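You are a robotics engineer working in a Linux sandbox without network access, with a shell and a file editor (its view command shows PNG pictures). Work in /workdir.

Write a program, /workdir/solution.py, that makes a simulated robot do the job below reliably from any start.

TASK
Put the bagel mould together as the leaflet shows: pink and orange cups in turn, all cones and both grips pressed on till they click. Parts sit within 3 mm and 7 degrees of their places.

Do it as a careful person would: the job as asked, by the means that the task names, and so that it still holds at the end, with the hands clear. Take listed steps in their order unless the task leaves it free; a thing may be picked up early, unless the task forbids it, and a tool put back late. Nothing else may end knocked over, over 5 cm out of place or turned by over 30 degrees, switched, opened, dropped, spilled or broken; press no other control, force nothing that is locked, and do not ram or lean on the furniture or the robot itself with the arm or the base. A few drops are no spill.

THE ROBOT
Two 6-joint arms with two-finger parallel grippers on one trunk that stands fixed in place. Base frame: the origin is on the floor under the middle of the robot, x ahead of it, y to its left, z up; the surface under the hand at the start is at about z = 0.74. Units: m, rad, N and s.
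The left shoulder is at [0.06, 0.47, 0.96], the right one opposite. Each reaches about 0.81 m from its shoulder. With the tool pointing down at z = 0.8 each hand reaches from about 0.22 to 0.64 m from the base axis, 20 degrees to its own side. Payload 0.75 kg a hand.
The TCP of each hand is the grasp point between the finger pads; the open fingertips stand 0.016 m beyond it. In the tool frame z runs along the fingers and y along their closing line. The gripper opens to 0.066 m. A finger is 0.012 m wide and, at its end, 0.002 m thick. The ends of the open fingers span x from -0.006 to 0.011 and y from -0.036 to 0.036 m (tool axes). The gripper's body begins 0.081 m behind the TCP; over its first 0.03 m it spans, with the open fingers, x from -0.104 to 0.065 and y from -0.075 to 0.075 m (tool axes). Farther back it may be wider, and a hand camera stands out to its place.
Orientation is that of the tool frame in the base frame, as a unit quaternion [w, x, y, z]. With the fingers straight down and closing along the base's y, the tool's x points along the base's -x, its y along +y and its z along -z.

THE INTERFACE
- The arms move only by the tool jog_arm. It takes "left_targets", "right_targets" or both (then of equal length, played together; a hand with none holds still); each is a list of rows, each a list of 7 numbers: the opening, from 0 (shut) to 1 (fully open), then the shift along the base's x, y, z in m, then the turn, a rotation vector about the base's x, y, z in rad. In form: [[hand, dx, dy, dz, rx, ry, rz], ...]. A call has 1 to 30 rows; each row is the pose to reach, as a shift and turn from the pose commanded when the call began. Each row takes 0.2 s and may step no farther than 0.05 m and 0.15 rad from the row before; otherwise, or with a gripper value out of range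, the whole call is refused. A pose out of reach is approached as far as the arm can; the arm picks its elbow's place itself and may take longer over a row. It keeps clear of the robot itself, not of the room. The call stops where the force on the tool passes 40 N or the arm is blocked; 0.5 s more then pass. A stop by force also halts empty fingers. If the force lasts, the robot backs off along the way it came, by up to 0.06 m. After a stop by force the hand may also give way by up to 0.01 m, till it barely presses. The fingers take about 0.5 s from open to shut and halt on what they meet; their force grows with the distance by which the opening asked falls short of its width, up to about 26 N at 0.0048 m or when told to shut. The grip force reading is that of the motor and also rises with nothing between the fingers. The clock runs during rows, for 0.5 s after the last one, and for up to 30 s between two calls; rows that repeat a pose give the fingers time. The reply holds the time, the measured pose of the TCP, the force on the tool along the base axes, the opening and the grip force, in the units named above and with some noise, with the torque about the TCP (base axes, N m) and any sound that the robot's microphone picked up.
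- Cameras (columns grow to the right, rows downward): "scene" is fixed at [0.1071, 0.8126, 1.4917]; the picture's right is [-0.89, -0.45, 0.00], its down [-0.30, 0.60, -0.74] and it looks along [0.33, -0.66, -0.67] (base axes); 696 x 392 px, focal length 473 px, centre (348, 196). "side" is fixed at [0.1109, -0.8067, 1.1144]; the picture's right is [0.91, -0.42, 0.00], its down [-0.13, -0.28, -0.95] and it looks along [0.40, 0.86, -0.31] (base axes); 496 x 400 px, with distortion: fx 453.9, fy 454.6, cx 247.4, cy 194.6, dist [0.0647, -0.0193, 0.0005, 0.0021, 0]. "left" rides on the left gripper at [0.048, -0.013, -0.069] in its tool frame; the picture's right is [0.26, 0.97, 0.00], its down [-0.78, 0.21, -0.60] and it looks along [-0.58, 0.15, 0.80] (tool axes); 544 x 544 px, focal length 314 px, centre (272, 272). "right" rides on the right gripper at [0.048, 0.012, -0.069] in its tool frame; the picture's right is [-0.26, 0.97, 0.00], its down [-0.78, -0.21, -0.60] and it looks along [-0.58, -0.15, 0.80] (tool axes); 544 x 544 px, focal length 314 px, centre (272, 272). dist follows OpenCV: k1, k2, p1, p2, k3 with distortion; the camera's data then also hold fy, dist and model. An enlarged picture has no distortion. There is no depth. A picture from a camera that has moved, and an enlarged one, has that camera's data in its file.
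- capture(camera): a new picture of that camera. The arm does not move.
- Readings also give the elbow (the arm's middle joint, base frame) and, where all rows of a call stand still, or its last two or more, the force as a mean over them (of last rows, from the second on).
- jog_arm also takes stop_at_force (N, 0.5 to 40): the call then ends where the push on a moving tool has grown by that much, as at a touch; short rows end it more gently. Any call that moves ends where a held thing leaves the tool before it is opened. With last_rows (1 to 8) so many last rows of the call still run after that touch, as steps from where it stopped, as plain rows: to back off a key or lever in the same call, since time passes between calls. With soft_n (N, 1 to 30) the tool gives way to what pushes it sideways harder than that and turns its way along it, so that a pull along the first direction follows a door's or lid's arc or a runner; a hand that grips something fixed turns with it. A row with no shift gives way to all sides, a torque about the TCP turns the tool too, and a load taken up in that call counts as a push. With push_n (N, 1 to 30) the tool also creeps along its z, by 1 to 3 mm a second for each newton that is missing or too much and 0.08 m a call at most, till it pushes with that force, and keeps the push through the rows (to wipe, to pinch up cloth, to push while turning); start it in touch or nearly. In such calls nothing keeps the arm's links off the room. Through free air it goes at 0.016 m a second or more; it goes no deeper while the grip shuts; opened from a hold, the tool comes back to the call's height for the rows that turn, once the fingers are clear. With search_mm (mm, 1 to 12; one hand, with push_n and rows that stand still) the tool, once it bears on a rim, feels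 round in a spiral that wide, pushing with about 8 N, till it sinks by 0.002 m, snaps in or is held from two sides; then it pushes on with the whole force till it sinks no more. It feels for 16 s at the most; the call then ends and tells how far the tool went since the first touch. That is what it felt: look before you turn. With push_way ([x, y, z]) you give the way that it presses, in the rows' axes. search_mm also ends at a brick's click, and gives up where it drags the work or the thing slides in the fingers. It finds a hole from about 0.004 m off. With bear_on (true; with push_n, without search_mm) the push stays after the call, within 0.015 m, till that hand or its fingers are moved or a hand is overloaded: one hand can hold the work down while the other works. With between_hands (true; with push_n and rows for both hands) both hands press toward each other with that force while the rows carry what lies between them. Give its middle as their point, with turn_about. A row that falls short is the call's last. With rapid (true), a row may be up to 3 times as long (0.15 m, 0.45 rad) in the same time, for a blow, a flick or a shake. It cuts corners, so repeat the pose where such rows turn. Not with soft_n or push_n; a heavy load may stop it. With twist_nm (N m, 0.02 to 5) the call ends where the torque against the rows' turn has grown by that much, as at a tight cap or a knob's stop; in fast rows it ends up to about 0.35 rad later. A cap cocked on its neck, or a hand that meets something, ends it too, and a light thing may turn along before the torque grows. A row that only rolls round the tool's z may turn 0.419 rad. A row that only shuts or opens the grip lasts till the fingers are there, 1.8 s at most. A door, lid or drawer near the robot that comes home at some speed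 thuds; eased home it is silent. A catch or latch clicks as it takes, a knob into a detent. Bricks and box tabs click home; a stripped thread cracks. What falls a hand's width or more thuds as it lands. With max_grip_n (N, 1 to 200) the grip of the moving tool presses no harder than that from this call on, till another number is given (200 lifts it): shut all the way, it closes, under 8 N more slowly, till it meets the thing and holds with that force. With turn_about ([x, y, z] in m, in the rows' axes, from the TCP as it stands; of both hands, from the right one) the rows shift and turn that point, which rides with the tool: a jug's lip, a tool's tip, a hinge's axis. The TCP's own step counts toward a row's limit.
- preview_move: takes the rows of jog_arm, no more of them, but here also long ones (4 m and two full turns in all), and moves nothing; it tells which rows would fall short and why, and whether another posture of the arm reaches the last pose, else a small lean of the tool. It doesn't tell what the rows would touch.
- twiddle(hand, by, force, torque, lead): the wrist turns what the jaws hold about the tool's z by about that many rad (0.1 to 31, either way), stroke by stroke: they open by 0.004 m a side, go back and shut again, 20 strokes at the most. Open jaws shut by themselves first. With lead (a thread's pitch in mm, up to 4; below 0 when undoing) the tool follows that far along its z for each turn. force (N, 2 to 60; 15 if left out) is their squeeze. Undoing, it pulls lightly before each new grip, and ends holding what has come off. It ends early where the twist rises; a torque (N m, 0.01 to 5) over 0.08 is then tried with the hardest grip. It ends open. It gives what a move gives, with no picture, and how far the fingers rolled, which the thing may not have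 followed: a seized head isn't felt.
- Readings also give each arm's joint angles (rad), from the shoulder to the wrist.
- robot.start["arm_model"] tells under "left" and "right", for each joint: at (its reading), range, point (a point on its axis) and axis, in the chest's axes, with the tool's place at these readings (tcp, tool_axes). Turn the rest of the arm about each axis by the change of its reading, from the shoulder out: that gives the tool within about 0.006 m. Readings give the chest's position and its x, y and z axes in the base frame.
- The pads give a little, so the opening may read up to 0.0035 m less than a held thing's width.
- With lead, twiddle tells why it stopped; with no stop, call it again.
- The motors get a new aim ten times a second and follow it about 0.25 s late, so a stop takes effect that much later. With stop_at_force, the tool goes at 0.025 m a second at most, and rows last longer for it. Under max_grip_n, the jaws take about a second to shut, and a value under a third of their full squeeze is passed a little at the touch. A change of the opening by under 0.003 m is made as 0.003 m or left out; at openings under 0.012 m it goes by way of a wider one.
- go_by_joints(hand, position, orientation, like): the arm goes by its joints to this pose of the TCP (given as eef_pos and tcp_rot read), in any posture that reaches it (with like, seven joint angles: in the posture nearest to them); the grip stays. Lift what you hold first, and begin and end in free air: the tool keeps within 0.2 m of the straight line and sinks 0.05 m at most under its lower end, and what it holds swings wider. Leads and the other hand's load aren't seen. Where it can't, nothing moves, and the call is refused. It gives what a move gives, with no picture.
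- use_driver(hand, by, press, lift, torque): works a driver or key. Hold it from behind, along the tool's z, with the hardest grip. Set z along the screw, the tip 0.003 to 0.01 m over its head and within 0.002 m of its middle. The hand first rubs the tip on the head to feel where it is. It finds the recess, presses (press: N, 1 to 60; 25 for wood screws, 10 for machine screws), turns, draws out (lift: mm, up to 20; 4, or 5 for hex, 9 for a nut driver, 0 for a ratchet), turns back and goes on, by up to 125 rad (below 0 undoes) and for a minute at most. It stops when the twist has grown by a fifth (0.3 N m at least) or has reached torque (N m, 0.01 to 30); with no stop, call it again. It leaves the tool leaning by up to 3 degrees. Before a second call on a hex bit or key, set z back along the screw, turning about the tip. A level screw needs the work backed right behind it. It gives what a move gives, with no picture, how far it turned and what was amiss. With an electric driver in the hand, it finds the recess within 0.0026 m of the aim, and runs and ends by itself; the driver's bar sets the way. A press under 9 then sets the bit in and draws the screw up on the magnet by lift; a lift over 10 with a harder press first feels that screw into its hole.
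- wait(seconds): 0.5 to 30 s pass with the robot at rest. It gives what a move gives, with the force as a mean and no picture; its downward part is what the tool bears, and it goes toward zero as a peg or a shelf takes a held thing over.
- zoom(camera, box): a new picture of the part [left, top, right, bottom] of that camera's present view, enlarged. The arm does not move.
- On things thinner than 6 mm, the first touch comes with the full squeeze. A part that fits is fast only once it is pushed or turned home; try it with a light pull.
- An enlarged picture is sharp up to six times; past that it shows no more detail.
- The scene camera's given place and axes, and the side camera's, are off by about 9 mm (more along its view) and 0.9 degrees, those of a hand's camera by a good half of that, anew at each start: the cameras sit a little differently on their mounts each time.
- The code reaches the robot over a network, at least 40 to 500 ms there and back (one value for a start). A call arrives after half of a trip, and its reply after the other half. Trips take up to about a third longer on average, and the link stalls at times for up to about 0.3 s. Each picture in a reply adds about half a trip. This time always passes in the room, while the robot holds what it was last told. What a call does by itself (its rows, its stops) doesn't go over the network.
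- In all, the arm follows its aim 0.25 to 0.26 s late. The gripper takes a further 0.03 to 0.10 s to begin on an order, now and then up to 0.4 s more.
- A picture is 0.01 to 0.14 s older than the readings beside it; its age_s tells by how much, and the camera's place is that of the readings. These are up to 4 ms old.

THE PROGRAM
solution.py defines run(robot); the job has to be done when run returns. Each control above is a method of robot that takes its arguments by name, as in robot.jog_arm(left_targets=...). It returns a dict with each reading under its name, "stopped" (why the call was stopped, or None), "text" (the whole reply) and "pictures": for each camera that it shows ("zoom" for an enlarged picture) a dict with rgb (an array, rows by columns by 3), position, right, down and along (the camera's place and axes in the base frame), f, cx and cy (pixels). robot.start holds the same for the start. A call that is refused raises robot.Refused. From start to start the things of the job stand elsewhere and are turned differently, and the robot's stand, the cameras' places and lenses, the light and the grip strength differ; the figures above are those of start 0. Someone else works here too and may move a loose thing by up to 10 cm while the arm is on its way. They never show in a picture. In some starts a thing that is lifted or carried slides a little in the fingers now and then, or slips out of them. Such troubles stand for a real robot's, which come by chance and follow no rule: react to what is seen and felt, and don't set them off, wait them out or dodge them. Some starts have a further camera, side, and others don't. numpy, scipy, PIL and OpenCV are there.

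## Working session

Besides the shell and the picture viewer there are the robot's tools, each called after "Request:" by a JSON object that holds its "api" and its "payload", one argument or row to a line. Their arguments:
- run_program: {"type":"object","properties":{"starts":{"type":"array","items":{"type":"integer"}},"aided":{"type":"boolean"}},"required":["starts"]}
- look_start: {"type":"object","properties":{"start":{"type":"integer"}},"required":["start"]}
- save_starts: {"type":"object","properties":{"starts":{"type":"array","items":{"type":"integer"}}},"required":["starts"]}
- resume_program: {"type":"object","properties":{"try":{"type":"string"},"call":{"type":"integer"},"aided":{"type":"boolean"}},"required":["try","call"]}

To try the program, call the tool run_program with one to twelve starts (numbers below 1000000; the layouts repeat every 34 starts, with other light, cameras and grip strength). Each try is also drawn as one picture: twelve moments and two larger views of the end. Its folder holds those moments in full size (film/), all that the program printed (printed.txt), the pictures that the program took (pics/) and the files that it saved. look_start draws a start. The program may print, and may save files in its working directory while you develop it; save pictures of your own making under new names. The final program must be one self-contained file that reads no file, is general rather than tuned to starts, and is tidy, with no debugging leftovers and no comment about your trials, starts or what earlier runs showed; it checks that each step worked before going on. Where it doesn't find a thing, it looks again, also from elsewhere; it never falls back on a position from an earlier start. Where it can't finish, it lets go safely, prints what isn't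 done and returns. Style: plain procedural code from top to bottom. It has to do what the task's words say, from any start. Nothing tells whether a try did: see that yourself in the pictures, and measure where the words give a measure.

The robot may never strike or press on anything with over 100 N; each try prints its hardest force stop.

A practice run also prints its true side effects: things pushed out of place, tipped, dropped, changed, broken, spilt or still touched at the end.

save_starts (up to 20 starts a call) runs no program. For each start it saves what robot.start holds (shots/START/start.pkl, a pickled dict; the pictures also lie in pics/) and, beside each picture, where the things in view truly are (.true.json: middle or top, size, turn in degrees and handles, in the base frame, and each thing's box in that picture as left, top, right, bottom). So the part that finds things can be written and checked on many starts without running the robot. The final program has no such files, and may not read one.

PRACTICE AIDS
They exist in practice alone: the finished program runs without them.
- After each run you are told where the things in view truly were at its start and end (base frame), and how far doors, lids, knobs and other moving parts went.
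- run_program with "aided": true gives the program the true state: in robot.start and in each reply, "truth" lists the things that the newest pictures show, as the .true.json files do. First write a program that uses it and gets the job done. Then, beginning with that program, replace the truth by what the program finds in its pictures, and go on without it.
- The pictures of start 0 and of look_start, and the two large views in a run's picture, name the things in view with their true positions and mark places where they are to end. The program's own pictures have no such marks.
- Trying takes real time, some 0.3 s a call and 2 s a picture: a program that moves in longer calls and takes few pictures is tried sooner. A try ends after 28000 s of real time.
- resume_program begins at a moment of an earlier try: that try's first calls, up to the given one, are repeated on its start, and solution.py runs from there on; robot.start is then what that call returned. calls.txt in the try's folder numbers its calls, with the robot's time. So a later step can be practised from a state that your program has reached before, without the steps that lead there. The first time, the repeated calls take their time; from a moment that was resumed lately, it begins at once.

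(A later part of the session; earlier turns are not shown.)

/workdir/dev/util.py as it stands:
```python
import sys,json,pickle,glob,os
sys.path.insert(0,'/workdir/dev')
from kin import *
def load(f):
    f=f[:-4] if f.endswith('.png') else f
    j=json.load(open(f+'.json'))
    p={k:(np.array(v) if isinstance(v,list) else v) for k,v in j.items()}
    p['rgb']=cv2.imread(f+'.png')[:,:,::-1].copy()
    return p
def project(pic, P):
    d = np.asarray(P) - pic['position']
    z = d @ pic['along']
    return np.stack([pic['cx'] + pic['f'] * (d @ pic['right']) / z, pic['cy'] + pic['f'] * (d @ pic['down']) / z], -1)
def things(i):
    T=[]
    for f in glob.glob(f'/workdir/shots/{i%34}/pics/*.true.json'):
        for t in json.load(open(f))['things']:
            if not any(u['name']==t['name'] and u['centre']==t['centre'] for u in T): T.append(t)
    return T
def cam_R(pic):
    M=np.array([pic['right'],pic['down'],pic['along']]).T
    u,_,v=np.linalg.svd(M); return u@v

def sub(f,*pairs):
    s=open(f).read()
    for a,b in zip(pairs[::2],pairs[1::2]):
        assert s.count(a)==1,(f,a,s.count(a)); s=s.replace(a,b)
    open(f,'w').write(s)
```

Request:
{"api": "run_program", "payload": {
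  "starts": [124,125,126,127,128,129,130,131,132,133,134,135]
}}

```text
start 124: the program ran to its end; ended at 1122 s after 667 calls; force stops 0; side effects: none; picture: runs/021_start124/film.png
truly, at the start (base frame, m): mould frame middle [0.531, 0.011, 0.753], turned 83.0 degrees; pink ring cup middle [0.297, 0.163, 0.754], turned 173.0 degrees; orange ring cup middle [0.454, 0.414, 0.754], turned 152.0 degrees; pink ring cup middle [0.494, 0.254, 0.754], turned 102.0 degrees; orange ring cup middle [0.324, 0.067, 0.754], turned -58.0 degrees; pink ring cup middle [0.606, 0.332, 0.754], turned -11.0 degrees; orange ring cup middle [0.315, 0.273, 0.754], turned -114.0 degrees; centre cone middle [0.355, -0.068, 0.748], turned -176.0 degrees; centre cone middle [0.285, -0.486, 0.748], turned -115.0 degrees; centre cone middle [0.387, -0.243, 0.748], turned -50.0 degrees; centre cone middle [0.386, -0.018, 0.748], turned 103.0 degrees; centre cone middle [0.518, -0.343, 0.748], turned 37.0 degrees; centre cone middle [0.654, -0.296, 0.748], turned -93.0 degrees; end grip middle [0.462, -0.231, 0.748], turned 84.0 degrees; end grip middle [0.394, -0.304, 0.748], turned 109.0 degrees
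truly, at the end (base frame, m): mould frame middle [0.528, 0.012, 0.753], turned 84.0 degrees; pink ring cup middle [0.57, 0.007, 0.757], turned -115.0 degrees; orange ring cup middle [0.486, 0.016, 0.757], turned -172.0 degrees; pink ring cup middle [0.478, -0.067, 0.757], turned 111.0 degrees; orange ring cup middle [0.579, 0.09, 0.757], turned -9.0 degrees; pink ring cup middle [0.495, 0.1, 0.757], turned -45.0 degrees; orange ring cup middle [0.561, -0.075, 0.757], turned 145.0 degrees; centre cone middle [0.486, 0.016, 0.765], turned 52.0 degrees; centre cone middle [0.478, -0.067, 0.765], turned -24.0 degrees; centre cone middle [0.57, 0.007, 0.765], turned -74.0 degrees; centre cone middle [0.579, 0.09, 0.765], turned -66.0 degrees; centre cone middle [0.495, 0.1, 0.765], turned 162.0 degrees; centre cone middle [0.561, -0.075, 0.765], turned 44.0 degrees; end grip middle [0.512, -0.135, 0.765], turned 85.0 degrees; end grip middle [0.544, 0.159, 0.765], turned -95.0 degrees
The mould is complete.
real 1280 in calls 1184 calls 667 cpu 79

start 125: the program ran to its end; ended at 1024 s after 634 calls; force stops 0; side effects: none; picture: runs/021_start125/film.png
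truly, at the start (base frame, m): mould frame middle [0.555, 0.045, 0.753], turned 90.0 degrees; pink ring cup middle [0.318, 0.393, 0.754], turned 57.0 degrees; orange ring cup middle [0.442, 0.617, 0.754], turned -158.0 degrees; pink ring cup middle [0.433, 0.382, 0.754], turned 147.0 degrees; orange ring cup middle [0.662, 0.567, 0.754], turned 95.0 degrees; pink ring cup middle [0.581, 0.374, 0.754], turned 68.0 degrees; orange ring cup middle [0.391, 0.257, 0.754], turned -59.0 degrees; centre cone middle [0.349, 0.141, 0.748], turned -28.0 degrees; centre cone middle [0.411, -0.252, 0.748], turned 104.0 degrees; centre cone middle [0.41, -0.055, 0.748], turned 26.0 degrees; centre cone middle [0.355, -0.02, 0.748], turned 73.0 degrees; centre cone middle [0.656, -0.29, 0.748], turned 20.0 degrees; centre cone middle [0.537, -0.161, 0.748], turned 88.0 degrees; end grip middle [0.365, 0.08, 0.748], turned -123.0 degrees; end grip middle [0.324, -0.235, 0.748], turned -135.0 degrees; leaflet middle [0.798, 0.194, 0.873], turned -84.0 degrees
truly, at the end (base frame, m): mould frame middle [0.554, 0.044, 0.753], turned 90.0 degrees; pink ring cup middle [0.596, 0.044, 0.757], turned 121.0 degrees; orange ring cup middle [0.512, 0.044, 0.757], turned 85.0 degrees; pink ring cup middle [0.511, -0.039, 0.757], turned 157.0 degrees; orange ring cup middle [0.596, 0.128, 0.757], turned 67.0 degrees; pink ring cup middle [0.512, 0.129, 0.757], turned 33.0 degrees; orange ring cup middle [0.595, -0.039, 0.757], turned -151.0 degrees; centre cone middle [0.596, 0.128, 0.765], turned -85.0 degrees; centre cone middle [0.595, -0.039, 0.765], turned -12.0 degrees; centre cone middle [0.512, 0.129, 0.765], turned -172.0 degrees; centre cone middle [0.596, 0.044, 0.765],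 turned -75.0 degrees; centre cone middle [0.511, -0.039, 0.765], turned -2.0 degrees; centre cone middle [0.512, 0.044, 0.765], turned 31.0 degrees; end grip middle [0.554, 0.192, 0.765], turned 90.0 degrees; end grip middle [0.553, -0.104, 0.765], turned 90.0 degrees; pumpkin seed jar middle [0.455, -0.83, 0.778], turned -80.0 degrees
A cone slipped out of the fingers and has to be found again.
The mould is complete.
real 1196 in calls 1108 calls 634 cpu 79

start 126: the program ran to its end; ended at 966 s after 601 calls; force stops 0; side effects: none; picture: runs/021_start126/film.png
truly, at the start (base frame, m): mould frame middle [0.507, -0.018, 0.753], turned -86.0 degrees; pink ring cup middle [0.478, 0.43, 0.754], turned 116.0 degrees; orange ring cup middle [0.312, 0.186, 0.754], turned 106.0 degrees; pink ring cup middle [0.443, 0.283, 0.754], turned 22.0 degrees; orange ring cup middle [0.353, 0.423, 0.754], turned 56.0 degrees; pink ring cup middle [0.56, 0.241, 0.754], turned -145.0 degrees; orange ring cup middle [0.326, 0.086, 0.754], turned -150.0 degrees; centre cone middle [0.405, -0.414, 0.748], turned 112.0 degrees; centre cone middle [0.387, -0.352, 0.748], turned -158.0 degrees; centre cone middle [0.362, -0.187, 0.748], turned -39.0 degrees; centre cone middle [0.643, -0.059, 0.748], turned -72.0 degrees; centre cone middle [0.476, -0.335, 0.748], turned -63.0 degrees; centre cone middle [0.419, -0.257, 0.748], turned -119.0 degrees; end grip middle [0.427, -0.518, 0.748], turned 41.0 degrees; end grip middle [0.527, -0.254, 0.748], turned 89.0 degrees
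truly, at the end (base frame, m): mould frame middle [0.508, -0.021, 0.753], turned -87.0 degrees; pink ring cup middle [0.55, -0.019, 0.757], turned -178.0 degrees; orange ring cup middle [0.466, -0.024, 0.757], turned 146.0 degrees; pink ring cup middle [0.463, 0.06, 0.757], turned -24.0 degrees; orange ring cup middle [0.547, 0.065, 0.757], turned 120.0 degrees; pink ring cup middle [0.471, -0.108, 0.757], turned 138.0 degrees; orange ring cup middle [0.554, -0.103, 0.757], turned 162.0 degrees; centre cone middle [0.471, -0.108, 0.765], turned -46.0 degrees; centre cone middle [0.463, 0.06, 0.765], turned -138.0 degrees; centre cone middle [0.55, -0.019, 0.765], turned 47.0 degrees; centre cone middle [0.466, -0.024, 0.765], turned 142.0 degrees; centre cone middle [0.547, 0.065, 0.765], turned 147.0 degrees; centre cone middle [0.554, -0.103, 0.765], turned 26.0 degrees; end grip middle [0.516, -0.169, 0.765], turned 93.0 degrees; end grip middle [0.5, 0.127, 0.765], turned -86.0 degrees
The mould is complete.
real 1031 in calls 961 calls 601 cpu 57

start 127: the program ran to its end; ended at 894 s after 573 calls; force stops 0; side effects: none; picture: runs/021_start127/film.png
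truly, at the start (base frame, m): mould frame middle [0.513, -0.122, 0.753], turned -88.0 degrees; pink ring cup middle [0.52, 0.098, 0.754], turned 22.0 degrees; orange ring cup middle [0.342, 0.065, 0.754], turned 0.0 degrees; pink ring cup middle [0.525, 0.364, 0.754], turned 72.0 degrees; orange ring cup middle [0.412, 0.159, 0.754], turned -98.0 degrees; pink ring cup middle [0.626, 0.142, 0.754], turned -116.0 degrees; orange ring cup middle [0.328, 0.16, 0.754], turned 180.0 degrees; centre cone middle [0.663, -0.203, 0.748], turned -168.0 degrees; centre cone middle [0.544, -0.518, 0.748], turned 68.0 degrees; centre cone middle [0.673, -0.294, 0.748], turned 11.0 degrees; centre cone middle [0.346, -0.529, 0.748], turned 99.0 degrees; centre cone middle [0.422, -0.347, 0.748], turned -46.0 degrees; centre cone middle [0.362, -0.344, 0.748], turned -84.0 degrees; end grip middle [0.417, -0.419, 0.748], turned -67.0 degrees; end grip middle [0.669, -0.362, 0.748], turned 159.0 degrees
truly, at the end (base frame, m): mould frame middle [0.513, -0.121, 0.753], turned -88.0 degrees; pink ring cup middle [0.555, -0.118, 0.757], turned 19.0 degrees; orange ring cup middle [0.558, -0.202, 0.757], turned -36.0 degrees; pink ring cup middle [0.468, -0.038, 0.757], turned -50.0 degrees; orange ring cup middle [0.47, -0.121, 0.757], turned -89.0 degrees; pink ring cup middle [0.473, -0.205, 0.757], turned -152.0 degrees; orange ring cup middle [0.553, -0.035, 0.757], turned 147.0 degrees; centre cone middle [0.558, -0.202, 0.765], turned -37.0 degrees; centre cone middle [0.473, -0.205, 0.765], turned -66.0 degrees; centre cone middle [0.468, -0.038, 0.765], turned -2.0 degrees; centre cone middle [0.47, -0.121, 0.765], turned -43.0 degrees; centre cone middle [0.555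, -0.118, 0.765], turned 162.0 degrees; centre cone middle [0.553, -0.035, 0.765], turned 109.0 degrees; end grip middle [0.517, -0.268, 0.765], turned -87.0 degrees; end grip middle [0.508, 0.027, 0.765], turned 92.0 degrees
The mould is complete.
real 989 in calls 927 calls 573 cpu 48

start 128: the program ran to its end; ended at 875 s after 582 calls; force stops 0; side effects: none; picture: runs/021_start128/film.png
truly, at the start (base frame, m): mould frame middle [0.53, -0.116, 0.753], turned 94.0 degrees; pink ring cup middle [0.347, -0.025, 0.754], turned 141.0 degrees; orange ring cup middle [0.317, 0.178, 0.754], turned 148.0 degrees; pink ring cup middle [0.678, 0.298, 0.754], turned 23.0 degrees; orange ring cup middle [0.603, 0.196, 0.754], turned -42.0 degrees; pink ring cup middle [0.427, 0.115, 0.754], turned 86.0 degrees; orange ring cup middle [0.483, 0.261, 0.754], turned 67.0 degrees; centre cone middle [0.366, -0.185, 0.748], turned -77.0 degrees; centre cone middle [0.424, -0.595, 0.748], turned -35.0 degrees; centre cone middle [0.385, -0.538, 0.748], turned -177.0 degrees; centre cone middle [0.461, -0.379, 0.748], turned -1.0 degrees; centre cone middle [0.672, -0.418, 0.748], turned 16.0 degrees; centre cone middle [0.683, -0.217, 0.748], turned -24.0 degrees; end grip middle [0.535, -0.382, 0.748], turned 145.0 degrees; end grip middle [0.473, -0.452, 0.748], turned 64.0 degrees
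truly, at the end (base frame, m): mould frame middle [0.526, -0.116, 0.753], turned 94.0 degrees; pink ring cup middle [0.567, -0.113, 0.757], turned 116.0 degrees; orange ring cup middle [0.574, -0.197, 0.757], turned 130.0 degrees; pink ring cup middle [0.478, -0.036, 0.757], turned -27.0 degrees; orange ring cup middle [0.484, -0.119, 0.757], turned -106.0 degrees; pink ring cup middle [0.489, -0.203, 0.757], turned 103.0 degrees; orange ring cup middle [0.562, -0.03, 0.757], turned 2.0 degrees; centre cone middle [0.574, -0.197, 0.765], turned 104.0 degrees; centre cone middle [0.489, -0.203, 0.765], turned 148.0 degrees; centre cone middle [0.484, -0.119, 0.765], turned -26.0 degrees; centre cone middle [0.567, -0.113, 0.765], turned 111.0 degrees; centre cone middle [0.478, -0.036, 0.765], turned -38.0 degrees; centre cone middle [0.562, -0.03, 0.765], turned 38.0 degrees; end grip middle [0.536, -0.264, 0.765], turned -86.0 degrees; end grip middle [0.516, 0.031, 0.765], turned -86.0 degrees
The mould is complete.
real 961 in calls 884 calls 582 cpu 63

start 129: the program ran to its end; ended at 1423 s after 766 calls; force stops 0; side effects: none; picture: runs/021_start129/film.png
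truly, at the start (base frame, m): mould frame middle [0.521, -0.057, 0.753], turned -92.0 degrees; pink ring cup middle [0.334, 0.052, 0.754], turned 77.0 degrees; orange ring cup middle [0.553, 0.399, 0.754], turned 163.0 degrees; pink ring cup middle [0.483, 0.285, 0.754], turned -103.0 degrees; orange ring cup middle [0.558, 0.167, 0.754], turned -112.0 degrees; pink ring cup middle [0.405, 0.418, 0.754], turned 137.0 degrees; orange ring cup middle [0.347, 0.2, 0.754], turned -24.0 degrees; centre cone middle [0.272, -0.249, 0.748], turned 76.0 degrees; centre cone middle [0.372, -0.484, 0.748], turned 160.0 degrees; centre cone middle [0.491, -0.31, 0.748], turned -90.0 degrees; centre cone middle [0.335, -0.196, 0.748], turned -132.0 degrees; centre cone middle [0.381, -0.018, 0.748], turned 22.0 degrees; centre cone middle [0.356, -0.256, 0.748], turned 153.0 degrees; end grip middle [0.372, -0.411, 0.748], turned -128.0 degrees; end grip middle [0.455, -0.426, 0.748], turned 153.0 degrees; leaflet middle [0.771, -0.144, 0.873], turned -90.0 degrees
truly, at the end (base frame, m): mould frame middle [0.523, -0.06, 0.753], turned -92.0 degrees; pink ring cup middle [0.566, -0.062, 0.757], turned 31.0 degrees; orange ring cup middle [0.482, -0.059, 0.757], turned 55.0 degrees; pink ring cup middle [0.479, -0.143, 0.757], turned -170.0 degrees; orange ring cup middle [0.558, 0.167, 0.754], turned -112.0 degrees; pink ring cup middle [0.484, 0.025, 0.757], turned 2.0 degrees; orange ring cup middle [0.562, -0.146, 0.757], turned 69.0 degrees; centre cone middle [0.484, 0.025, 0.765], turned 30.0 degrees; centre cone middle [0.372, -0.484, 0.748], turned 160.0 degrees; centre cone middle [0.566, -0.062, 0.765], turned 64.0 degrees; centre cone middle [0.479, -0.143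, 0.765], turned 66.0 degrees; centre cone middle [0.482, -0.059, 0.765], turned 112.0 degrees; centre cone middle [0.562, -0.146, 0.765], turned -100.0 degrees; end grip middle [0.528, 0.088, 0.765], turned -91.0 degrees; end grip middle [0.518, -0.208, 0.765], turned -91.0 degrees
A cup slipped out of the fingers and has to be found again.
A cup slipped out of the fingers and has to be found again.
Not done: these seats are empty: orange, cone.
real 1401 in calls 1272 calls 766 cpu 110

start 130: the program ran to its end; ended at 999 s after 671 calls; force stops 0; side effects: none; picture: runs/021_start130/film.png
truly, at the start (base frame, m): mould frame middle [0.514, -0.017, 0.753], turned -179.0 degrees; pink ring cup middle [0.502, 0.343, 0.754], turned 154.0 degrees; orange ring cup middle [0.62, 0.2, 0.754], turned -109.0 degrees; pink ring cup middle [0.427, 0.512, 0.754], turned 7.0 degrees; orange ring cup middle [0.458, 0.228, 0.754], turned -93.0 degrees; pink ring cup middle [0.713, 0.42, 0.754], turned 120.0 degrees; orange ring cup middle [0.377, 0.349, 0.754], turned -106.0 degrees; centre cone middle [0.364, -0.23, 0.748], turned -5.0 degrees; centre cone middle [0.381, -0.366, 0.748], turned 91.0 degrees; centre cone middle [0.338, -0.306, 0.748], turned 6.0 degrees; centre cone middle [0.565, -0.176, 0.748], turned 45.0 degrees; centre cone middle [0.566, -0.422, 0.748], turned 2.0 degrees; centre cone middle [0.647, -0.147, 0.748], turned 91.0 degrees; end grip middle [0.384, -0.163, 0.748], turned 111.0 degrees; end grip middle [0.421, -0.293, 0.748], turned -68.0 degrees
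truly, at the end (base frame, m): mould frame middle [0.486, 0.011, 0.753], turned -156.0 degrees; pink ring cup middle [0.546, 0.084, 0.757], turned 29.0 degrees; orange ring cup middle [0.58, 0.007, 0.757], turned -149.0 degrees; pink ring cup middle [0.503, -0.028, 0.757], turned -94.0 degrees; orange ring cup middle [0.468, 0.05, 0.757], turned -120.0 degrees; pink ring cup middle [0.391, 0.014, 0.757], turned 100.0 degrees; orange ring cup middle [0.426, -0.062, 0.757], turned 167.0 degrees; centre cone middle [0.58, 0.007, 0.765], turned -75.0 degrees; centre cone middle [0.503, -0.028, 0.765], turned 0.0 degrees; centre cone middle [0.546, 0.084, 0.765], turned -80.0 degrees; centre cone middle [0.426, -0.062, 0.765], turned 180.0 degrees; centre cone middle [0.468, 0.05, 0.765], turned -7.0 degrees; centre cone middle [0.391, 0.014, 0.765], turned 156.0 degrees; end grip middle [0.351, -0.05, 0.765], turned -157.0 degrees; end grip middle [0.621, 0.072, 0.765], turned 24.0 degrees
The mould is complete.
real 1127 in calls 1046 calls 671 cpu 68

start 131: the program ran to its end; ended at 1212 s after 686 calls; force stops 0; side effects: none; picture: runs/021_start131/film.png
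truly, at the start (base frame, m): mould frame middle [0.571, 0.061, 0.753], turned -88.0 degrees; pink ring cup middle [0.284, 0.207, 0.754], turned 36.0 degrees; orange ring cup middle [0.421, 0.115, 0.754], turned -177.0 degrees; pink ring cup middle [0.427, 0.356, 0.754], turned -108.0 degrees; orange ring cup middle [0.345, 0.005, 0.754], turned 12.0 degrees; pink ring cup middle [0.642, 0.343, 0.754], turned 73.0 degrees; orange ring cup middle [0.331, 0.427, 0.754], turned 12.0 degrees; centre cone middle [0.347, -0.322, 0.748], turned -144.0 degrees; centre cone middle [0.313, -0.09, 0.748], turned 77.0 degrees; centre cone middle [0.524, -0.286, 0.748], turned -137.0 degrees; centre cone middle [0.419, -0.111, 0.748], turned 104.0 degrees; centre cone middle [0.493, -0.202, 0.748], turned 17.0 degrees; centre cone middle [0.385, -0.251, 0.748], turned 85.0 degrees; end grip middle [0.334, -0.187, 0.748], turned 135.0 degrees; end grip middle [0.42, -0.327, 0.748], turned -93.0 degrees; leaflet middle [0.779, -0.052, 0.873], turned -90.0 degrees
truly, at the end (base frame, m): mould frame middle [0.536, 0.061, 0.753], turned -88.0 degrees; pink ring cup middle [0.497, -0.025, 0.757], turned 140.0 degrees; orange ring cup middle [0.494, 0.06, 0.757], turned -165.0 degrees; pink ring cup middle [0.491, 0.144, 0.757], turned -139.0 degrees; orange ring cup middle [0.582, -0.022, 0.757], turned -95.0 degrees; pink ring cup middle [0.579, 0.064, 0.757], turned 28.0 degrees; orange ring cup middle [0.574, 0.147, 0.757], turned 105.0 degrees; centre cone middle [0.494, 0.06, 0.765], turned 43.0 degrees; centre cone middle [0.579, 0.064, 0.765], turned -79.0 degrees; centre cone middle [0.582, -0.022, 0.765], turned 78.0 degrees; centre cone middle [0.574, 0.147, 0.765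], turned -112.0 degrees; centre cone middle [0.491, 0.144, 0.765], turned -28.0 degrees; centre cone middle [0.497, -0.025, 0.765], turned 27.0 degrees; end grip middle [0.53, 0.209, 0.765], turned -88.0 degrees; end grip middle [0.542, -0.087, 0.765], turned 93.0 degrees
A cup slipped out of the fingers and has to be found again.
The mould is complete.
real 1330 in calls 1240 calls 686 cpu 74

start 132: the program ran to its end; ended at 1025 s after 621 calls; force stops 0; side effects: none; picture: runs/021_start132/film.png
truly, at the start (base frame, m): mould frame middle [0.461, 0.005, 0.753], turned 156.0 degrees; pink ring cup middle [0.302, 0.21, 0.754], turned -15.0 degrees; orange ring cup middle [0.707, 0.288, 0.754], turned -38.0 degrees; pink ring cup middle [0.417, 0.375, 0.754], turned -170.0 degrees; orange ring cup middle [0.434, 0.222, 0.754], turned -46.0 degrees; pink ring cup middle [0.61, 0.322, 0.754], turned -101.0 degrees; orange ring cup middle [0.299, 0.309, 0.754], turned -143.0 degrees; centre cone middle [0.304, -0.19, 0.748], turned -180.0 degrees; centre cone middle [0.312, -0.408, 0.748], turned -32.0 degrees; centre cone middle [0.413, -0.23, 0.748], turned -94.0 degrees; centre cone middle [0.529, -0.182, 0.748], turned 135.0 degrees; centre cone middle [0.34, -0.272, 0.748], turned -77.0 degrees; centre cone middle [0.63, -0.29, 0.748], turned 69.0 degrees; end grip middle [0.408, -0.295, 0.748], turned -117.0 degrees; end grip middle [0.737, -0.317, 0.748], turned -88.0 degrees
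truly, at the end (base frame, m): mould frame middle [0.458, 0.002, 0.753], turned 157.0 degrees; pink ring cup middle [0.519, -0.07, 0.757], turned 82.0 degrees; orange ring cup middle [0.398, 0.073, 0.757], turned -107.0 degrees; pink ring cup middle [0.364, -0.003, 0.757], turned 122.0 degrees; orange ring cup middle [0.551, 0.008, 0.757], turned 66.0 degrees; pink ring cup middle [0.476, 0.041, 0.757], turned -148.0 degrees; orange ring cup middle [0.442, -0.037, 0.757], turned -106.0 degrees; centre cone middle [0.398, 0.073, 0.765], turned 30.0 degrees; centre cone middle [0.442, -0.037, 0.765], turned 170.0 degrees; centre cone middle [0.519, -0.07, 0.765], turned 121.0 degrees; centre cone middle [0.551, 0.008, 0.765], turned 43.0 degrees; centre cone middle [0.476, 0.041, 0.765], turned 37.0 degrees; centre cone middle [0.364, -0.003, 0.765], turned 97.0 degrees; end grip middle [0.322, 0.06, 0.765], turned 156.0 degrees; end grip middle [0.594, -0.057, 0.765], turned -24.0 degrees
The mould is complete.
real 1141 in calls 1074 calls 621 cpu 58

start 133: the program ran to its end; ended at 1363 s after 804 calls; force stops 0; side effects: none; picture: runs/021_start133/film.png
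truly, at the start (base frame, m): mould frame middle [0.501, -0.043, 0.753], turned 76.0 degrees; pink ring cup middle [0.371, 0.207, 0.754], turned -64.0 degrees; orange ring cup middle [0.679, 0.234, 0.754], turned 177.0 degrees; pink ring cup middle [0.582, 0.191, 0.754], turned 112.0 degrees; orange ring cup middle [0.496, 0.472, 0.754], turned -35.0 degrees; pink ring cup middle [0.57, 0.31, 0.754], turned -90.0 degrees; orange ring cup middle [0.358, 0.337, 0.754], turned 131.0 degrees; centre cone middle [0.58, -0.271, 0.748], turned 118.0 degrees; centre cone middle [0.691, -0.135, 0.748], turned 131.0 degrees; centre cone middle [0.387, -0.27, 0.748], turned -16.0 degrees; centre cone middle [0.462, -0.349, 0.748], turned 106.0 degrees; centre cone middle [0.505, -0.366, 0.748], turned -94.0 degrees; centre cone middle [0.461, -0.29, 0.748], turned 158.0 degrees; end grip middle [0.379, -0.344, 0.748], turned -141.0 degrees; end grip middle [0.508, -0.443, 0.748], turned -96.0 degrees
truly, at the end (base frame, m): mould frame middle [0.508, -0.067, 0.753], turned 79.0 degrees; pink ring cup middle [0.55, -0.075, 0.757], turned -8.0 degrees; orange ring cup middle [0.532, -0.158, 0.757], turned -177.0 degrees; pink ring cup middle [0.483, 0.025, 0.757], turned 112.0 degrees; orange ring cup middle [0.566, 0.007, 0.757], turned -116.0 degrees; pink ring cup middle [0.45, -0.14, 0.757], turned -32.0 degrees; orange ring cup middle [0.467, -0.059, 0.757], turned 50.0 degrees; centre cone middle [0.566, 0.007, 0.765], turned -133.0 degrees; centre cone middle [0.598, -0.286, 0.748], turned -109.0 degrees; centre cone middle [0.532, -0.158, 0.765], turned 148.0 degrees; centre cone middle [0.483, 0.025, 0.765], turned -139.0 degrees; centre cone middle [0.467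, -0.059, 0.765], turned 124.0 degrees; centre cone middle [0.55, -0.075, 0.765], turned 14.0 degrees; end grip middle [0.479, -0.212, 0.765], turned -101.0 degrees; end grip middle [0.537, 0.078, 0.765], turned -100.0 degrees
A cup slipped out of the fingers and has to be found again.
Not done: these seats are empty: cone.
real 1438 in calls 1310 calls 804 cpu 110

start 134: the program ran to its end; ended at 859 s after 555 calls; force stops 0; side effects: none; picture: runs/021_start134/film.png
truly, at the start (base frame, m): mould frame middle [0.411, 0.033, 0.753], turned -178.0 degrees; pink ring cup middle [0.526, 0.198, 0.754], turned 163.0 degrees; orange ring cup middle [0.464, 0.301, 0.754], turned -89.0 degrees; pink ring cup middle [0.55, 0.439, 0.754], turned -112.0 degrees; orange ring cup middle [0.63, 0.164, 0.754], turned 11.0 degrees; pink ring cup middle [0.345, 0.498, 0.754], turned 61.0 degrees; orange ring cup middle [0.329, 0.191, 0.754], turned 43.0 degrees; centre cone middle [0.394, -0.295, 0.748], turned 150.0 degrees; centre cone middle [0.545, -0.282, 0.748], turned 117.0 degrees; centre cone middle [0.324, -0.416, 0.748], turned 137.0 degrees; centre cone middle [0.61, -0.389, 0.748], turned 90.0 degrees; centre cone middle [0.471, -0.333, 0.748], turned 58.0 degrees; centre cone middle [0.317, -0.287, 0.748], turned -30.0 degrees; end grip middle [0.412, -0.186, 0.748], turned 121.0 degrees; end grip middle [0.506, -0.222, 0.748], turned -115.0 degrees
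truly, at the end (base frame, m): mould frame middle [0.425, 0.034, 0.753], turned -167.0 degrees; pink ring cup middle [0.434, -0.006, 0.757], turned 102.0 degrees; orange ring cup middle [0.515, 0.013, 0.757], turned -168.0 degrees; pink ring cup middle [0.497, 0.094, 0.757], turned 155.0 degrees; orange ring cup middle [0.353, -0.026, 0.757], turned -36.0 degrees; pink ring cup middle [0.333, 0.056, 0.757], turned 2.0 degrees; orange ring cup middle [0.414, 0.075, 0.757], turned 13.0 degrees; centre cone middle [0.515, 0.013, 0.765], turned 51.0 degrees; centre cone middle [0.414, 0.075, 0.765], turned -28.0 degrees; centre cone middle [0.333, 0.056, 0.765], turned 139.0 degrees; centre cone middle [0.353, -0.026, 0.765], turned -55.0 degrees; centre cone middle [0.434, -0.006, 0.765], turned -55.0 degrees; centre cone middle [0.497, 0.094, 0.765], turned -23.0 degrees; end grip middle [0.569, 0.069, 0.765], turned 13.0 degrees; end grip middle [0.281, 0.0, 0.765], turned -167.0 degrees
The mould is complete.
real 939 in calls 870 calls 555 cpu 50

start 135: the program ran to its end; ended at 1003 s after 605 calls; force stops 0; side effects: none; picture: runs/021_start135/film.png
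truly, at the start (base frame, m): mould frame middle [0.495, 0.03, 0.753], turned -90.0 degrees; pink ring cup middle [0.316, 0.212, 0.754], turned -80.0 degrees; orange ring cup middle [0.493, 0.261, 0.754], turned 4.0 degrees; pink ring cup middle [0.342, 0.063, 0.754], turned -154.0 degrees; orange ring cup middle [0.581, 0.284, 0.754], turned -4.0 degrees; pink ring cup middle [0.441, 0.364, 0.754], turned -129.0 degrees; orange ring cup middle [0.338, 0.353, 0.754], turned -22.0 degrees; centre cone middle [0.476, -0.181, 0.748], turned -87.0 degrees; centre cone middle [0.339, -0.132, 0.748], turned 39.0 degrees; centre cone middle [0.282, -0.238, 0.748], turned 152.0 degrees; centre cone middle [0.634, 0.053, 0.748], turned 108.0 degrees; centre cone middle [0.375, -0.304, 0.748], turned -166.0 degrees; centre cone middle [0.543, -0.366, 0.748], turned -13.0 degrees; end grip middle [0.595, -0.182, 0.748], turned -83.0 degrees; end grip middle [0.407, -0.389, 0.748], turned -115.0 degrees
truly, at the end (base frame, m): mould frame middle [0.492, 0.026, 0.753], turned -90.0 degrees; pink ring cup middle [0.449, 0.11, 0.757], turned -40.0 degrees; orange ring cup middle [0.536, -0.058, 0.757], turned 87.0 degrees; pink ring cup middle [0.45, -0.058, 0.757], turned -162.0 degrees; orange ring cup middle [0.535, 0.111, 0.757], turned -19.0 degrees; pink ring cup middle [0.535, 0.026, 0.757], turned 94.0 degrees; orange ring cup middle [0.45, 0.026, 0.757], turned -100.0 degrees; centre cone middle [0.535, 0.026, 0.765], turned 8.0 degrees; centre cone middle [0.535, 0.111, 0.765], turned 12.0 degrees; centre cone middle [0.449, 0.11, 0.765], turned -32.0 degrees; centre cone middle [0.536, -0.058, 0.765], turned -164.0 degrees; centre cone middle [0.45, -0.058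, 0.765], turned 107.0 degrees; centre cone middle [0.45, 0.026, 0.765], turned 61.0 degrees; end grip middle [0.491, 0.174, 0.765], turned 90.0 degrees; end grip middle [0.493, -0.122, 0.765], turned 89.0 degrees
The mould is complete.
real 1081 in calls 991 calls 605 cpu 74
```

```bash
cd /workdir/runs; for s in 129 133; do echo == $s; grep -E "PLAN|JAM|INSPECT|EMPTY|SEARCH|NO WAY|PINCH|NOT SEEN|CHANGED|LOST|ANYHOW|DRAG" 021_start$s/notes.txt | cut -c1-120; done; cd ../dev; (OMP_NUM_THREADS=1 python3 replay.py 021_start129 021_start125 > /dev/null & OMP_NUM_THREADS=1 python3 replay.py 021_start133 021_start131 >/dev/null; wait)
```

```text
== 129
44/107s PLAN pink right [332.0 51.7] (0.058, 0.45, 0.0) 0.13 mount [561.4 -59.0]
67/143s PLAN pink left [403.1 415.8] (0.058, 0.25, 0.0) 0.14 mount [480.6 26.7]
91/178s PLAN pink left [476.0 286.6] (0.058, 0.0, 0.0) 0.18 stand [320.0 20.0]
108/203s PLAN pink right [320.0 20.0] (0.058, 0.25, 0.0) 0.10 mount [475.2 -139.5]
128/233s PLAN orange left [343.5 202.1] (0.058, 0.62, 0.0) 0.39 mount [563.3 24.4]
144/264s LOST 0.00 [334.2 74.5 814.4]
144/264s SEARCH [334.2 74.5 740.0]
160/307s PLAN orange left [554.1 35.6] (0.058, 0.45, 0.0) 0.26 stand [560.0 280.0]
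162/310s NOT SEEN
162/310s SEARCH [554.1 35.6 784.1]
188/377s PLAN orange left [553.6 18.5] (0.058, 0.62, 0.0) 0.35 stand [480.0 300.0]
192/390s NOT SEEN
192/390s SEARCH [553.6 18.5 783.1]
195/396s PLAN orange left [551.8 35.6] (0.058, 0.45, 0.0) 1.17 stand [440.0 180.0]
198/404s NOT SEEN
198/404s SEARCH [551.8 35.6 782.2]
215/448s PLAN orange left [557.5 30.6] (0.058, 0.45, 0.0) 0.47 stand [560.0 280.0]
217/452s NOT SEEN
217/452s SEARCH [557.5 30.6 771.6]
220/459s PLAN orange right [555.4 31.8] (0.058, 0.72, 0.0) 1.97 stand [340.0 60.0]
224/469s CHANGED
224/469s PLAN orange left [556.2 30.0] (0.058, 0.45, 0.0) 0.53 stand [440.0 260.0]
228/482s NOT SEEN
228/482s SEARCH [556.2 30.0 766.1]
231/490s PLAN orange right [554.9 32.1] (0.058, 0.72, 0.0) 1.90 stand [340.0 60.0]
235/500s NOT SEEN
235/500s SEARCH [554.9 32.1 768.8]
253/548s PLAN orange left [557.9 31.2] (0.058, 0.45, 0.0) 0.46 stand [520.0 280.0]
255/552s NOT SEEN
255/552s SEARCH [557.9 31.2 771.9]
258/559s PLAN orange left [558.2 28.5] (0.058, 0.62, 0.0) 0.36 lay [360.0 120.0]
261/567s NOT SEEN
261/567s SEARCH [558.2 28.5 761.0]
264/574s PLAN orange right [555.1 32.0] (0.058, 0.72, 0.0) 1.90 stand [340.0 60.0]
268/584s CHANGED
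268/584s PLAN orange left [556.2 29.8] (0.058, 0.45, 0.0) 0.53 stand [440.0 260.0]
282/610s LOST 0.00 [440.2 266.7 809.6]
282/610s SEARCH [440.2 266.7 740.0]
310/685s PLAN orange left [550.1 20.3] (0.058, 0.45, 0.0) 0.50 stand [360.0 160.0]
315/701s CHANGED
315/701s PLAN orange left [557.4 29.2] (0.058, -0.55, 0.0) 2.19 stand [480.0 300.0]
318/708s NOT SEEN
318/708s SEARCH [557.4 29.2 763.3]
320/711s PLAN orange right [555.3 30.8] (0.058, 0.72, 0.0) 1.86 stand [340.0 -100.0]
324/721s CHANGED
324/721s PLAN orange left [556.7 29.4] (0.058, 0.62, 0.0) 0.48 stand [480.0 300.0]
329/736s NOT SEEN
329/736s SEARCH [556.7 29.4 764.9]
332/743s PLAN orange right [555.5 31.1] (0.058, 0.72, 0.0) 1.89 stand [340.0 -100.0]
336/753s CHANGED
336/753s PLAN orange left [556.6 29.2] (0.058, 0.62, 0.0) 0.49 stand [440.0 260.0]
341/768s NOT SEEN
341/768s SEARCH [556.6 29.2 764.4]
344/775s PLAN orange right [555.7 30.5] (0.058, 0.72, 0.0) 1.88 stand [340.0 -100.0]
348/785s CHANGED
348/785s PLAN orange left [556.5 28.6] (0.058, 0.62, 0.0) 0.57 stand [440.0 260.0]
353/800s NOT SEEN
353/800s SEARCH [556.5 28.6 765.8]
356/807s PLAN orange right [555.7 30.7] (0.058, 0.72, 0.0) 1.85 stand [520.0 -500.0]
360/817s CHANGED
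360/817s PLAN orange left [556.8 29.2] (0.058, 0.45, 0.0) 0.56 stand [360.0 160.0]
383/854s PLAN orange right [360.0 160.0] (0.058, 0.72, 0.0) 0.85 mount [560.1 -142.0]
404/885s PLAN orange left [547.7 401.2] (0.058, 0.62, 0.0) 0.42 mount [478.7 -56.3]
428/921s PLAN cone right [489.9 -305.3] (0.0135, 0.7, 0.0) 1.26 stand [560.0 -400.0]
448/956s PLAN cone right [560.0 -400.0] (0.0135, 0.45, 0.0) 0.17 mount [563.4 -58.9]
472/986s PLAN cone right [355.1 -258.5] (0.0135, -0.7, 0.0) 2.16 stand [580.0 -320.0]
491/1016s PLAN cone right [580.0 -320.0] (0.0135, 0.25, 0.0) 0.06 mount [561.1 -143.0]
515/1043s PLAN cone right [270.4 -250.1] (0.0135, 0.7, -0.22) 2.94 stand [320.0 -120.0]
534/1076s PLAN cone right [320.0 -120.0] (0.0135, 0.45, 0.0) 0.19 mount [481.4 25.8]
562/1110s PLAN cone right [376.3 -17.8] (0.0135, 0.25, 0.0) 3.35 lay [460.0 -280.0]
578/1145s PLAN cone right [460.2 -280.4] (0.0135, 0.7, 0.0) 1.08 stand [500.0 -320.0]
594/1171s PLAN cone right [500.0 -320.0] (0.0135, 0.25, 0.0) 0.09 mount [479.8 -57.0]
631/1214s PLAN cone right [332.1 -195.0] (0.0135, 0.25, 0.0) 3.34 lay [360.0 -40.0]
648/1248s PLAN cone left [359.0 -41.0] (0.0135, 0.7, 0.0) 1.08 stand [360.0 -40.0]
665/1277s PLAN cone right [360.0 -40.0] (0.0135, 0.25, 0.0) 0.09 mount [477.3 -143.1]
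691/1312s PLAN grip right [451.3 -426.5] (0.02, 0.0, 0.0) 1.10 mount [515.9 -209.7]
715/1345s PLAN grip right [370.1 -410.8] (0.02, 0.25, 0.0) 1.26 stand [380.0 -40.0]
731/1368s PLAN grip left [379.1 -39.7] (0.02, 0.25, 0.0) 1.19 mount [521.2 85.2]
761/1409s INSPECT
== 133
44/113s PLAN cone right [691.9 -132.0] (0.035, -0.78, 0.0) 4.59 lay [620.0 -500.0]
60/150s PLAN pink left [371.0 209.0] (0.058, 0.72, 0.0) 1.24 mount [542.1 -49.4]
82/184s PLAN pink left [581.1 194.0] (0.058, 0.25, 0.0) 0.03 mount [482.4 50.5]
104/212s PLAN pink left [570.3 311.8] (0.058, 0.72, 0.0) 0.68 mount [441.1 -110.1]
127/248s PLAN orange left [494.4 474.2] (0.058, 0.62, 0.0) 0.32 mount [563.0 30.0]
150/282s PLAN orange left [679.2 236.4] (0.058, 0.62, 0.0) 0.54 stand [380.0 60.0]
169/310s PLAN orange right [380.0 60.0] (0.058, 0.45, 0.0) 0.21 mount [521.9 -131.3]
195/350s PLAN orange left [357.4 338.5] (0.058, 0.45, 0.0) 0.20 mount [461.4 -30.0]
208/374s LOST 0.00 [476.9 209.3 807.1]
208/374s SEARCH [476.9 209.3 740.0]
224/418s PLAN orange right [463.8 -19.0] (0.058, 0.25, 0.0) 0.16 stand [500.0 -520.0]
227/428s NOT SEEN
227/428s SEARCH [463.8 -19.0 770.8]
230/435s PLAN orange right [462.7 -21.8] (0.058, 0.25, 0.0) 0.11 stand [380.0 -200.0]
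240/457s PINCH FAILED [2.0 -1.4 2.7 -1.6 6.2 -3.9] [-0.2 -1.4 0.7]
241/458s PLAN orange right [461.8 -23.2] (0.058, 0.45, 0.0) 0.18 stand [600.0 -380.0]
249/473s PINCH FAILED [-1.3 1.0 1.6 -3.1 2.0 4.5] [-0.6 -1.1 0.8]
250/475s PLAN orange left [464.4 -30.5] (0.058, 0.45, 0.0) 0.25 stand [400.0 180.0]
255/492s CHANGED
255/492s PLAN orange right [471.2 -50.4] (0.058, -0.3, 0.0) 0.39 stand [460.0 -520.0]
273/527s PLAN orange right [460.0 -520.0] (0.058, 0.25, 0.0) 0.08 mount [460.2 -28.4]
284/545s INSPECT
305/582s PLAN cone right [581.0 -266.8] (0.0135, 0.6, 0.0) 2.02 stand [380.0 40.0]
322/611s PLAN cone left [380.0 40.0] (0.0135, 0.62, 0.0) 0.44 mount [565.1 12.1]
350/653s PLAN cone right [463.5 -284.7] (0.0135, 0.7, 0.0) 1.25 stand [540.0 -280.0]
370/692s PLAN cone right [540.0 -280.0] (0.0135, 0.45, 0.0) 0.16 mount [550.5 -70.1]
396/726s PLAN cone right [387.4 -263.2] (0.0135, 0.7, 0.0) 1.09 stand [580.0 -280.0]
415/759s PLAN cone right [580.0 -280.0] (0.0135, 0.25, 0.0) 0.09 mount [534.9 -151.7]
441/794s PLAN cone right [464.0 -348.0] (0.0135, -0.85, 0.0) 1.96 stand [380.0 40.0]
456/818s PLAN cone left [380.0 40.0] (0.0135, 0.25, 0.0) 0.17 mount [484.2 27.5]
480/855s PLAN cone right [507.0 -360.7] (0.0135, 0.7, 0.0) 1.15 stand [520.0 -300.0]
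498/889s PLAN cone right [520.0 -300.0] (0.0135, 0.25, 0.0) 0.08 mount [467.8 -53.7]
521/920s PLAN cone right [616.3 -502.4] (0.0135, 0.25, 0.0) 3.40 lay [600.0 -280.0]
538/958s PLAN cone right [600.5 -280.2] (0.0135, 0.25, 0.0) 3.19 lay [600.0 -280.0]
555/983s PLAN cone right [600.5 -280.0] (0.0135, 0.25, 0.0) 3.19 lay [600.0 -280.0]
574/1008s PLAN cone right [601.4 -279.5] (0.0135, 0.25, 0.0) 3.19 lay [600.0 -280.0]
591/1032s PLAN cone right [602.6 -281.5] (0.0135, 0.25, 0.0) 3.19 lay [600.0 -280.0]
606/1055s PLAN cone right [600.2 -280.6] (0.0135, 0.25, 0.0) 3.19 lay [600.0 -280.0]
621/1077s PLAN cone right [600.3 -280.1] (0.0135, 0.25, 0.0) 3.19 lay [600.0 -280.0]
638/1101s PLAN cone right [600.2 -280.9] (0.0135, 0.25, 0.0) 3.19 lay [600.0 -280.0]
654/1125s PLAN cone right [600.7 -280.6] (0.0135, 0.25, 0.0) 3.19 lay [600.0 -280.0]
671/1149s PLAN cone right [599.1 -280.6] (0.0135, 0.25, 0.0) 3.19 lay [600.0 -280.0]
688/1173s PLAN cone right [603.3 -277.8] (0.0135, 0.25, 0.0) 3.19 lay [600.0 -280.0]
707/1200s PLAN cone right [599.8 -279.9] (0.0135, 0.25, 0.0) 3.19 lay [600.0 -280.0]
726/1227s PLAN grip right [381.9 -339.4] (0.02, 0.25, 0.0) 1.10 mount [480.8 -208.0]
748/1255s PLAN grip right [511.6 -439.6] (0.02, 0.25, 0.0) 1.35 stand [380.0 20.0]
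764/1278s PLAN grip left [380.9 21.3] (0.02, 0.25, 0.0) 1.24 mount [537.1 80.6]
788/1318s INSPECT
```

```bash
cd /workdir/dev; awk -F/ '$1>=128 && $1<=165' ../runs/021_start129/notes.txt | cut -c1-250; echo; awk -F/ '$1>=268 && $1<=284' ../runs/021_start129/notes.txt | cut -c1-200; python3 - <<'E'
import pickle
L=pickle.load(open('/workdir/runs/021_start129/log.pkl','rb'))
for i in list(range(132,145))+list(range(272,283)):
    n,kw,r=L[i]; print(i+1,n,len(kw.get('left_targets',[])),r.get('left_eef_pos'),r.get('left_finger_gap'),r.get('stopped'),r.get('heard'))
E
```

```text
128/233s frame [0.9 -0.3 -0.5 1.7 2.0 3.3] 0.77 108.29
128/233s no jam [0.1 -0.9 0.5 -1.2 0.2 0.8] 0.98
128/233s sits cup [0.1 -0.9 0.5 3.6 -0.8 2.8] 0.98 1.00
128/233s PLAN orange left [343.5 202.1] (0.058, 0.62, 0.0) 0.39 mount [563.3 24.4]
131/241s seen [-1.3 -3.0 0.1] 0.89
132/242s settle [0.5 2.6 -2.0 4.3 0.8 -0.5]
133/243s settle [0.2 -0.1 -0.5 -4.1 4.0 2.9]
134/244s down [1.9 -0.1 1.4 0.1 -5.4 -1.9] [-2.3 1.3 1.7]
136/246s gap 54.80
140/257s slid? [-2.2 0.4 3.0 -0.3 -1.3 -0.2] 0.23 0.95
140/257s hold [-2.0 0.1 2.5 -1.2 -3.2 -0.5] 0.24 0.79
141/257s slid? [-2.2 0.4 3.0 -0.3 -1.3 -0.2] 0.23 0.95
141/257s hold [-2.0 0.2 2.5 -1.2 -3.1 -0.6] 0.24 0.79
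144/264s LOST 0.00 [334.2 74.5 814.4]
144/264s SEARCH [334.2 74.5 740.0]
157/296s askew cup [556.7 26.5 744.2] [28.6 176.2 -44.9] 0.50 1.00 [554.5 32.0 756.3] [22.0 179.6 -92.8] 0.54 1.00 [554.3 36.8 768.4] [43.7 127.6 125.3] 0.56 1.00
160/307s askew cup [558.7 27.9 743.6] [53.3 180.1 -30.8] 0.66 1.00 [555.0 31.9 756.2] [44.5 173.9 130.0] 0.68 1.00 [551.9 36.0 768.3] [31.6 137.4 133.8] 0.73 1.00
160/307s PLAN orange left [554.1 35.6] (0.058, 0.45, 0.0) 0.26 stand [560.0 280.0]
162/310s askew cup [556.5 29.6 746.2] [-53.4 -39.1 1.9] 0.28 1.00 [555.3 31.0 749.5] [-35.4 13.0 -7.9] 0.40 1.00 [552.8 31.2 765.6] [-11.3 25.2 22.2] 0.21 1.00
162/310s NOT SEEN
162/310s SEARCH [554.1 35.6 784.1]
165/316s askew cup [559.1 26.3 743.4] [19.5 170.3 -34.1] 0.37 1.00 [556.7 30.9 757.0] [3.3 74.2 96.5] 0.41 1.00 [547.3 42.0 766.2] [86.7 -24.3 132.0] 0.27 1.00

268/584s askew cup [555.9 31.3 749.2] [58.8 50.9 -0.3] 0.46 1.00 [555.1 31.9 750.5] [133.6 69.2 18.5] 0.55 1.00 [556.6 28.2 757.5] [-94.0 47.6 153.6] 0.32 1.00
268/584s seen [1.1 -2.2 -1.9] 0.45
268/584s CHANGED
268/584s PLAN orange left [556.2 29.8] (0.058, 0.45, 0.0) 0.53 stand [440.0 260.0]
272/597s askew cup [553.7 31.1 748.6] [54.7 100.2 -14.1] 0.55 1.00 [553.6 30.9 749.2] [14.9 130.3 9.4] 0.51 1.00 [555.5 30.1 752.8] [-36.6 48.3 -74.7] 0.36 1.00
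272/597s seen [-0.9 0.4 -1.9] 0.45
273/598s settle [-2.2 0.2 -1.7 3.3 4.5 0.9]
274/600s settle [-0.4 -1.3 0.0 -1.4 -5.5 0.9]
275/601s settle [0.1 0.1 -0.1 0.6 -5.8 -6.6]
276/602s down [0.1 0.5 -1.4 3.2 2.2 3.7] [1.1 -1.2 1.5]
278/604s gap 54.60
280/606s slid? [4.6 -0.0 8.8 -0.2 0.4 0.2] 0.13 1.62
280/606s hold [-2.0 -0.3 0.3 1.2 0.5 -0.4] 0.09 0.74
282/610s LOST 0.00 [440.2 266.7 809.6]
282/610s SEARCH [440.2 266.7 740.0]
133 jog_arm 2 [0.3539, 0.2048, 0.7907] 0.0659 None None
134 jog_arm 3 [0.3521, 0.205, 0.7712] 0.0659 None None
135 jog_arm 1 [0.3533, 0.2053, 0.7705] 0.0584 None None
136 jog_arm 1 [0.354, 0.2049, 0.7711] 0.0548 None None
137 jog_arm 6 [0.3542, 0.2052, 0.8163] 0.0519 None None
138 jog_arm 20 [0.4842, 0.133, 0.8526] 0.0519 None None
139 jog_arm 19 [0.5524, 0.0239, 0.8202] 0.0519 None None
140 capture 0 None None None None
141 capture 0 None None None None
142 jog_arm 11 [0.4946, 0.09, 0.8232] 0.0237 stopped in row 6 (left hand): the held thing left the tool; the commanded pose is now the measured one None
143 jog_arm 13 [0.3317, 0.0729, 0.8122] 0.0 None None
144 capture 0 None None None None
145 jog_arm 13 [0.3277, 0.0533, 0.9294] 0.0657 None None
273 jog_arm 4 [0.556, 0.0345, 0.8063] 0.0657 None None
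274 jog_arm 3 [0.5541, 0.0358, 0.8047] 0.0657 None None
275 jog_arm 2 [0.5536, 0.0341, 0.8049] 0.0657 None None
276 jog_arm 4 [0.5538, 0.034, 0.7889] 0.0657 None None
277 jog_arm 1 [0.5538, 0.0344, 0.7879] 0.058 None None
278 jog_arm 1 [0.5537, 0.0343, 0.7878] 0.0546 None None
279 jog_arm 5 [0.5525, 0.0356, 0.8151] 0.0321 stopped in row 4 (left hand): the held thing left the tool; the commanded pose is now the measured one None
280 capture 0 None None None None
281 jog_arm 12 [0.4457, 0.2677, 0.8114] 0.0 None None
282 capture 0 None None None None
283 jog_arm 21 [0.4441, 0.2483, 0.937] 0.0657 None None
```

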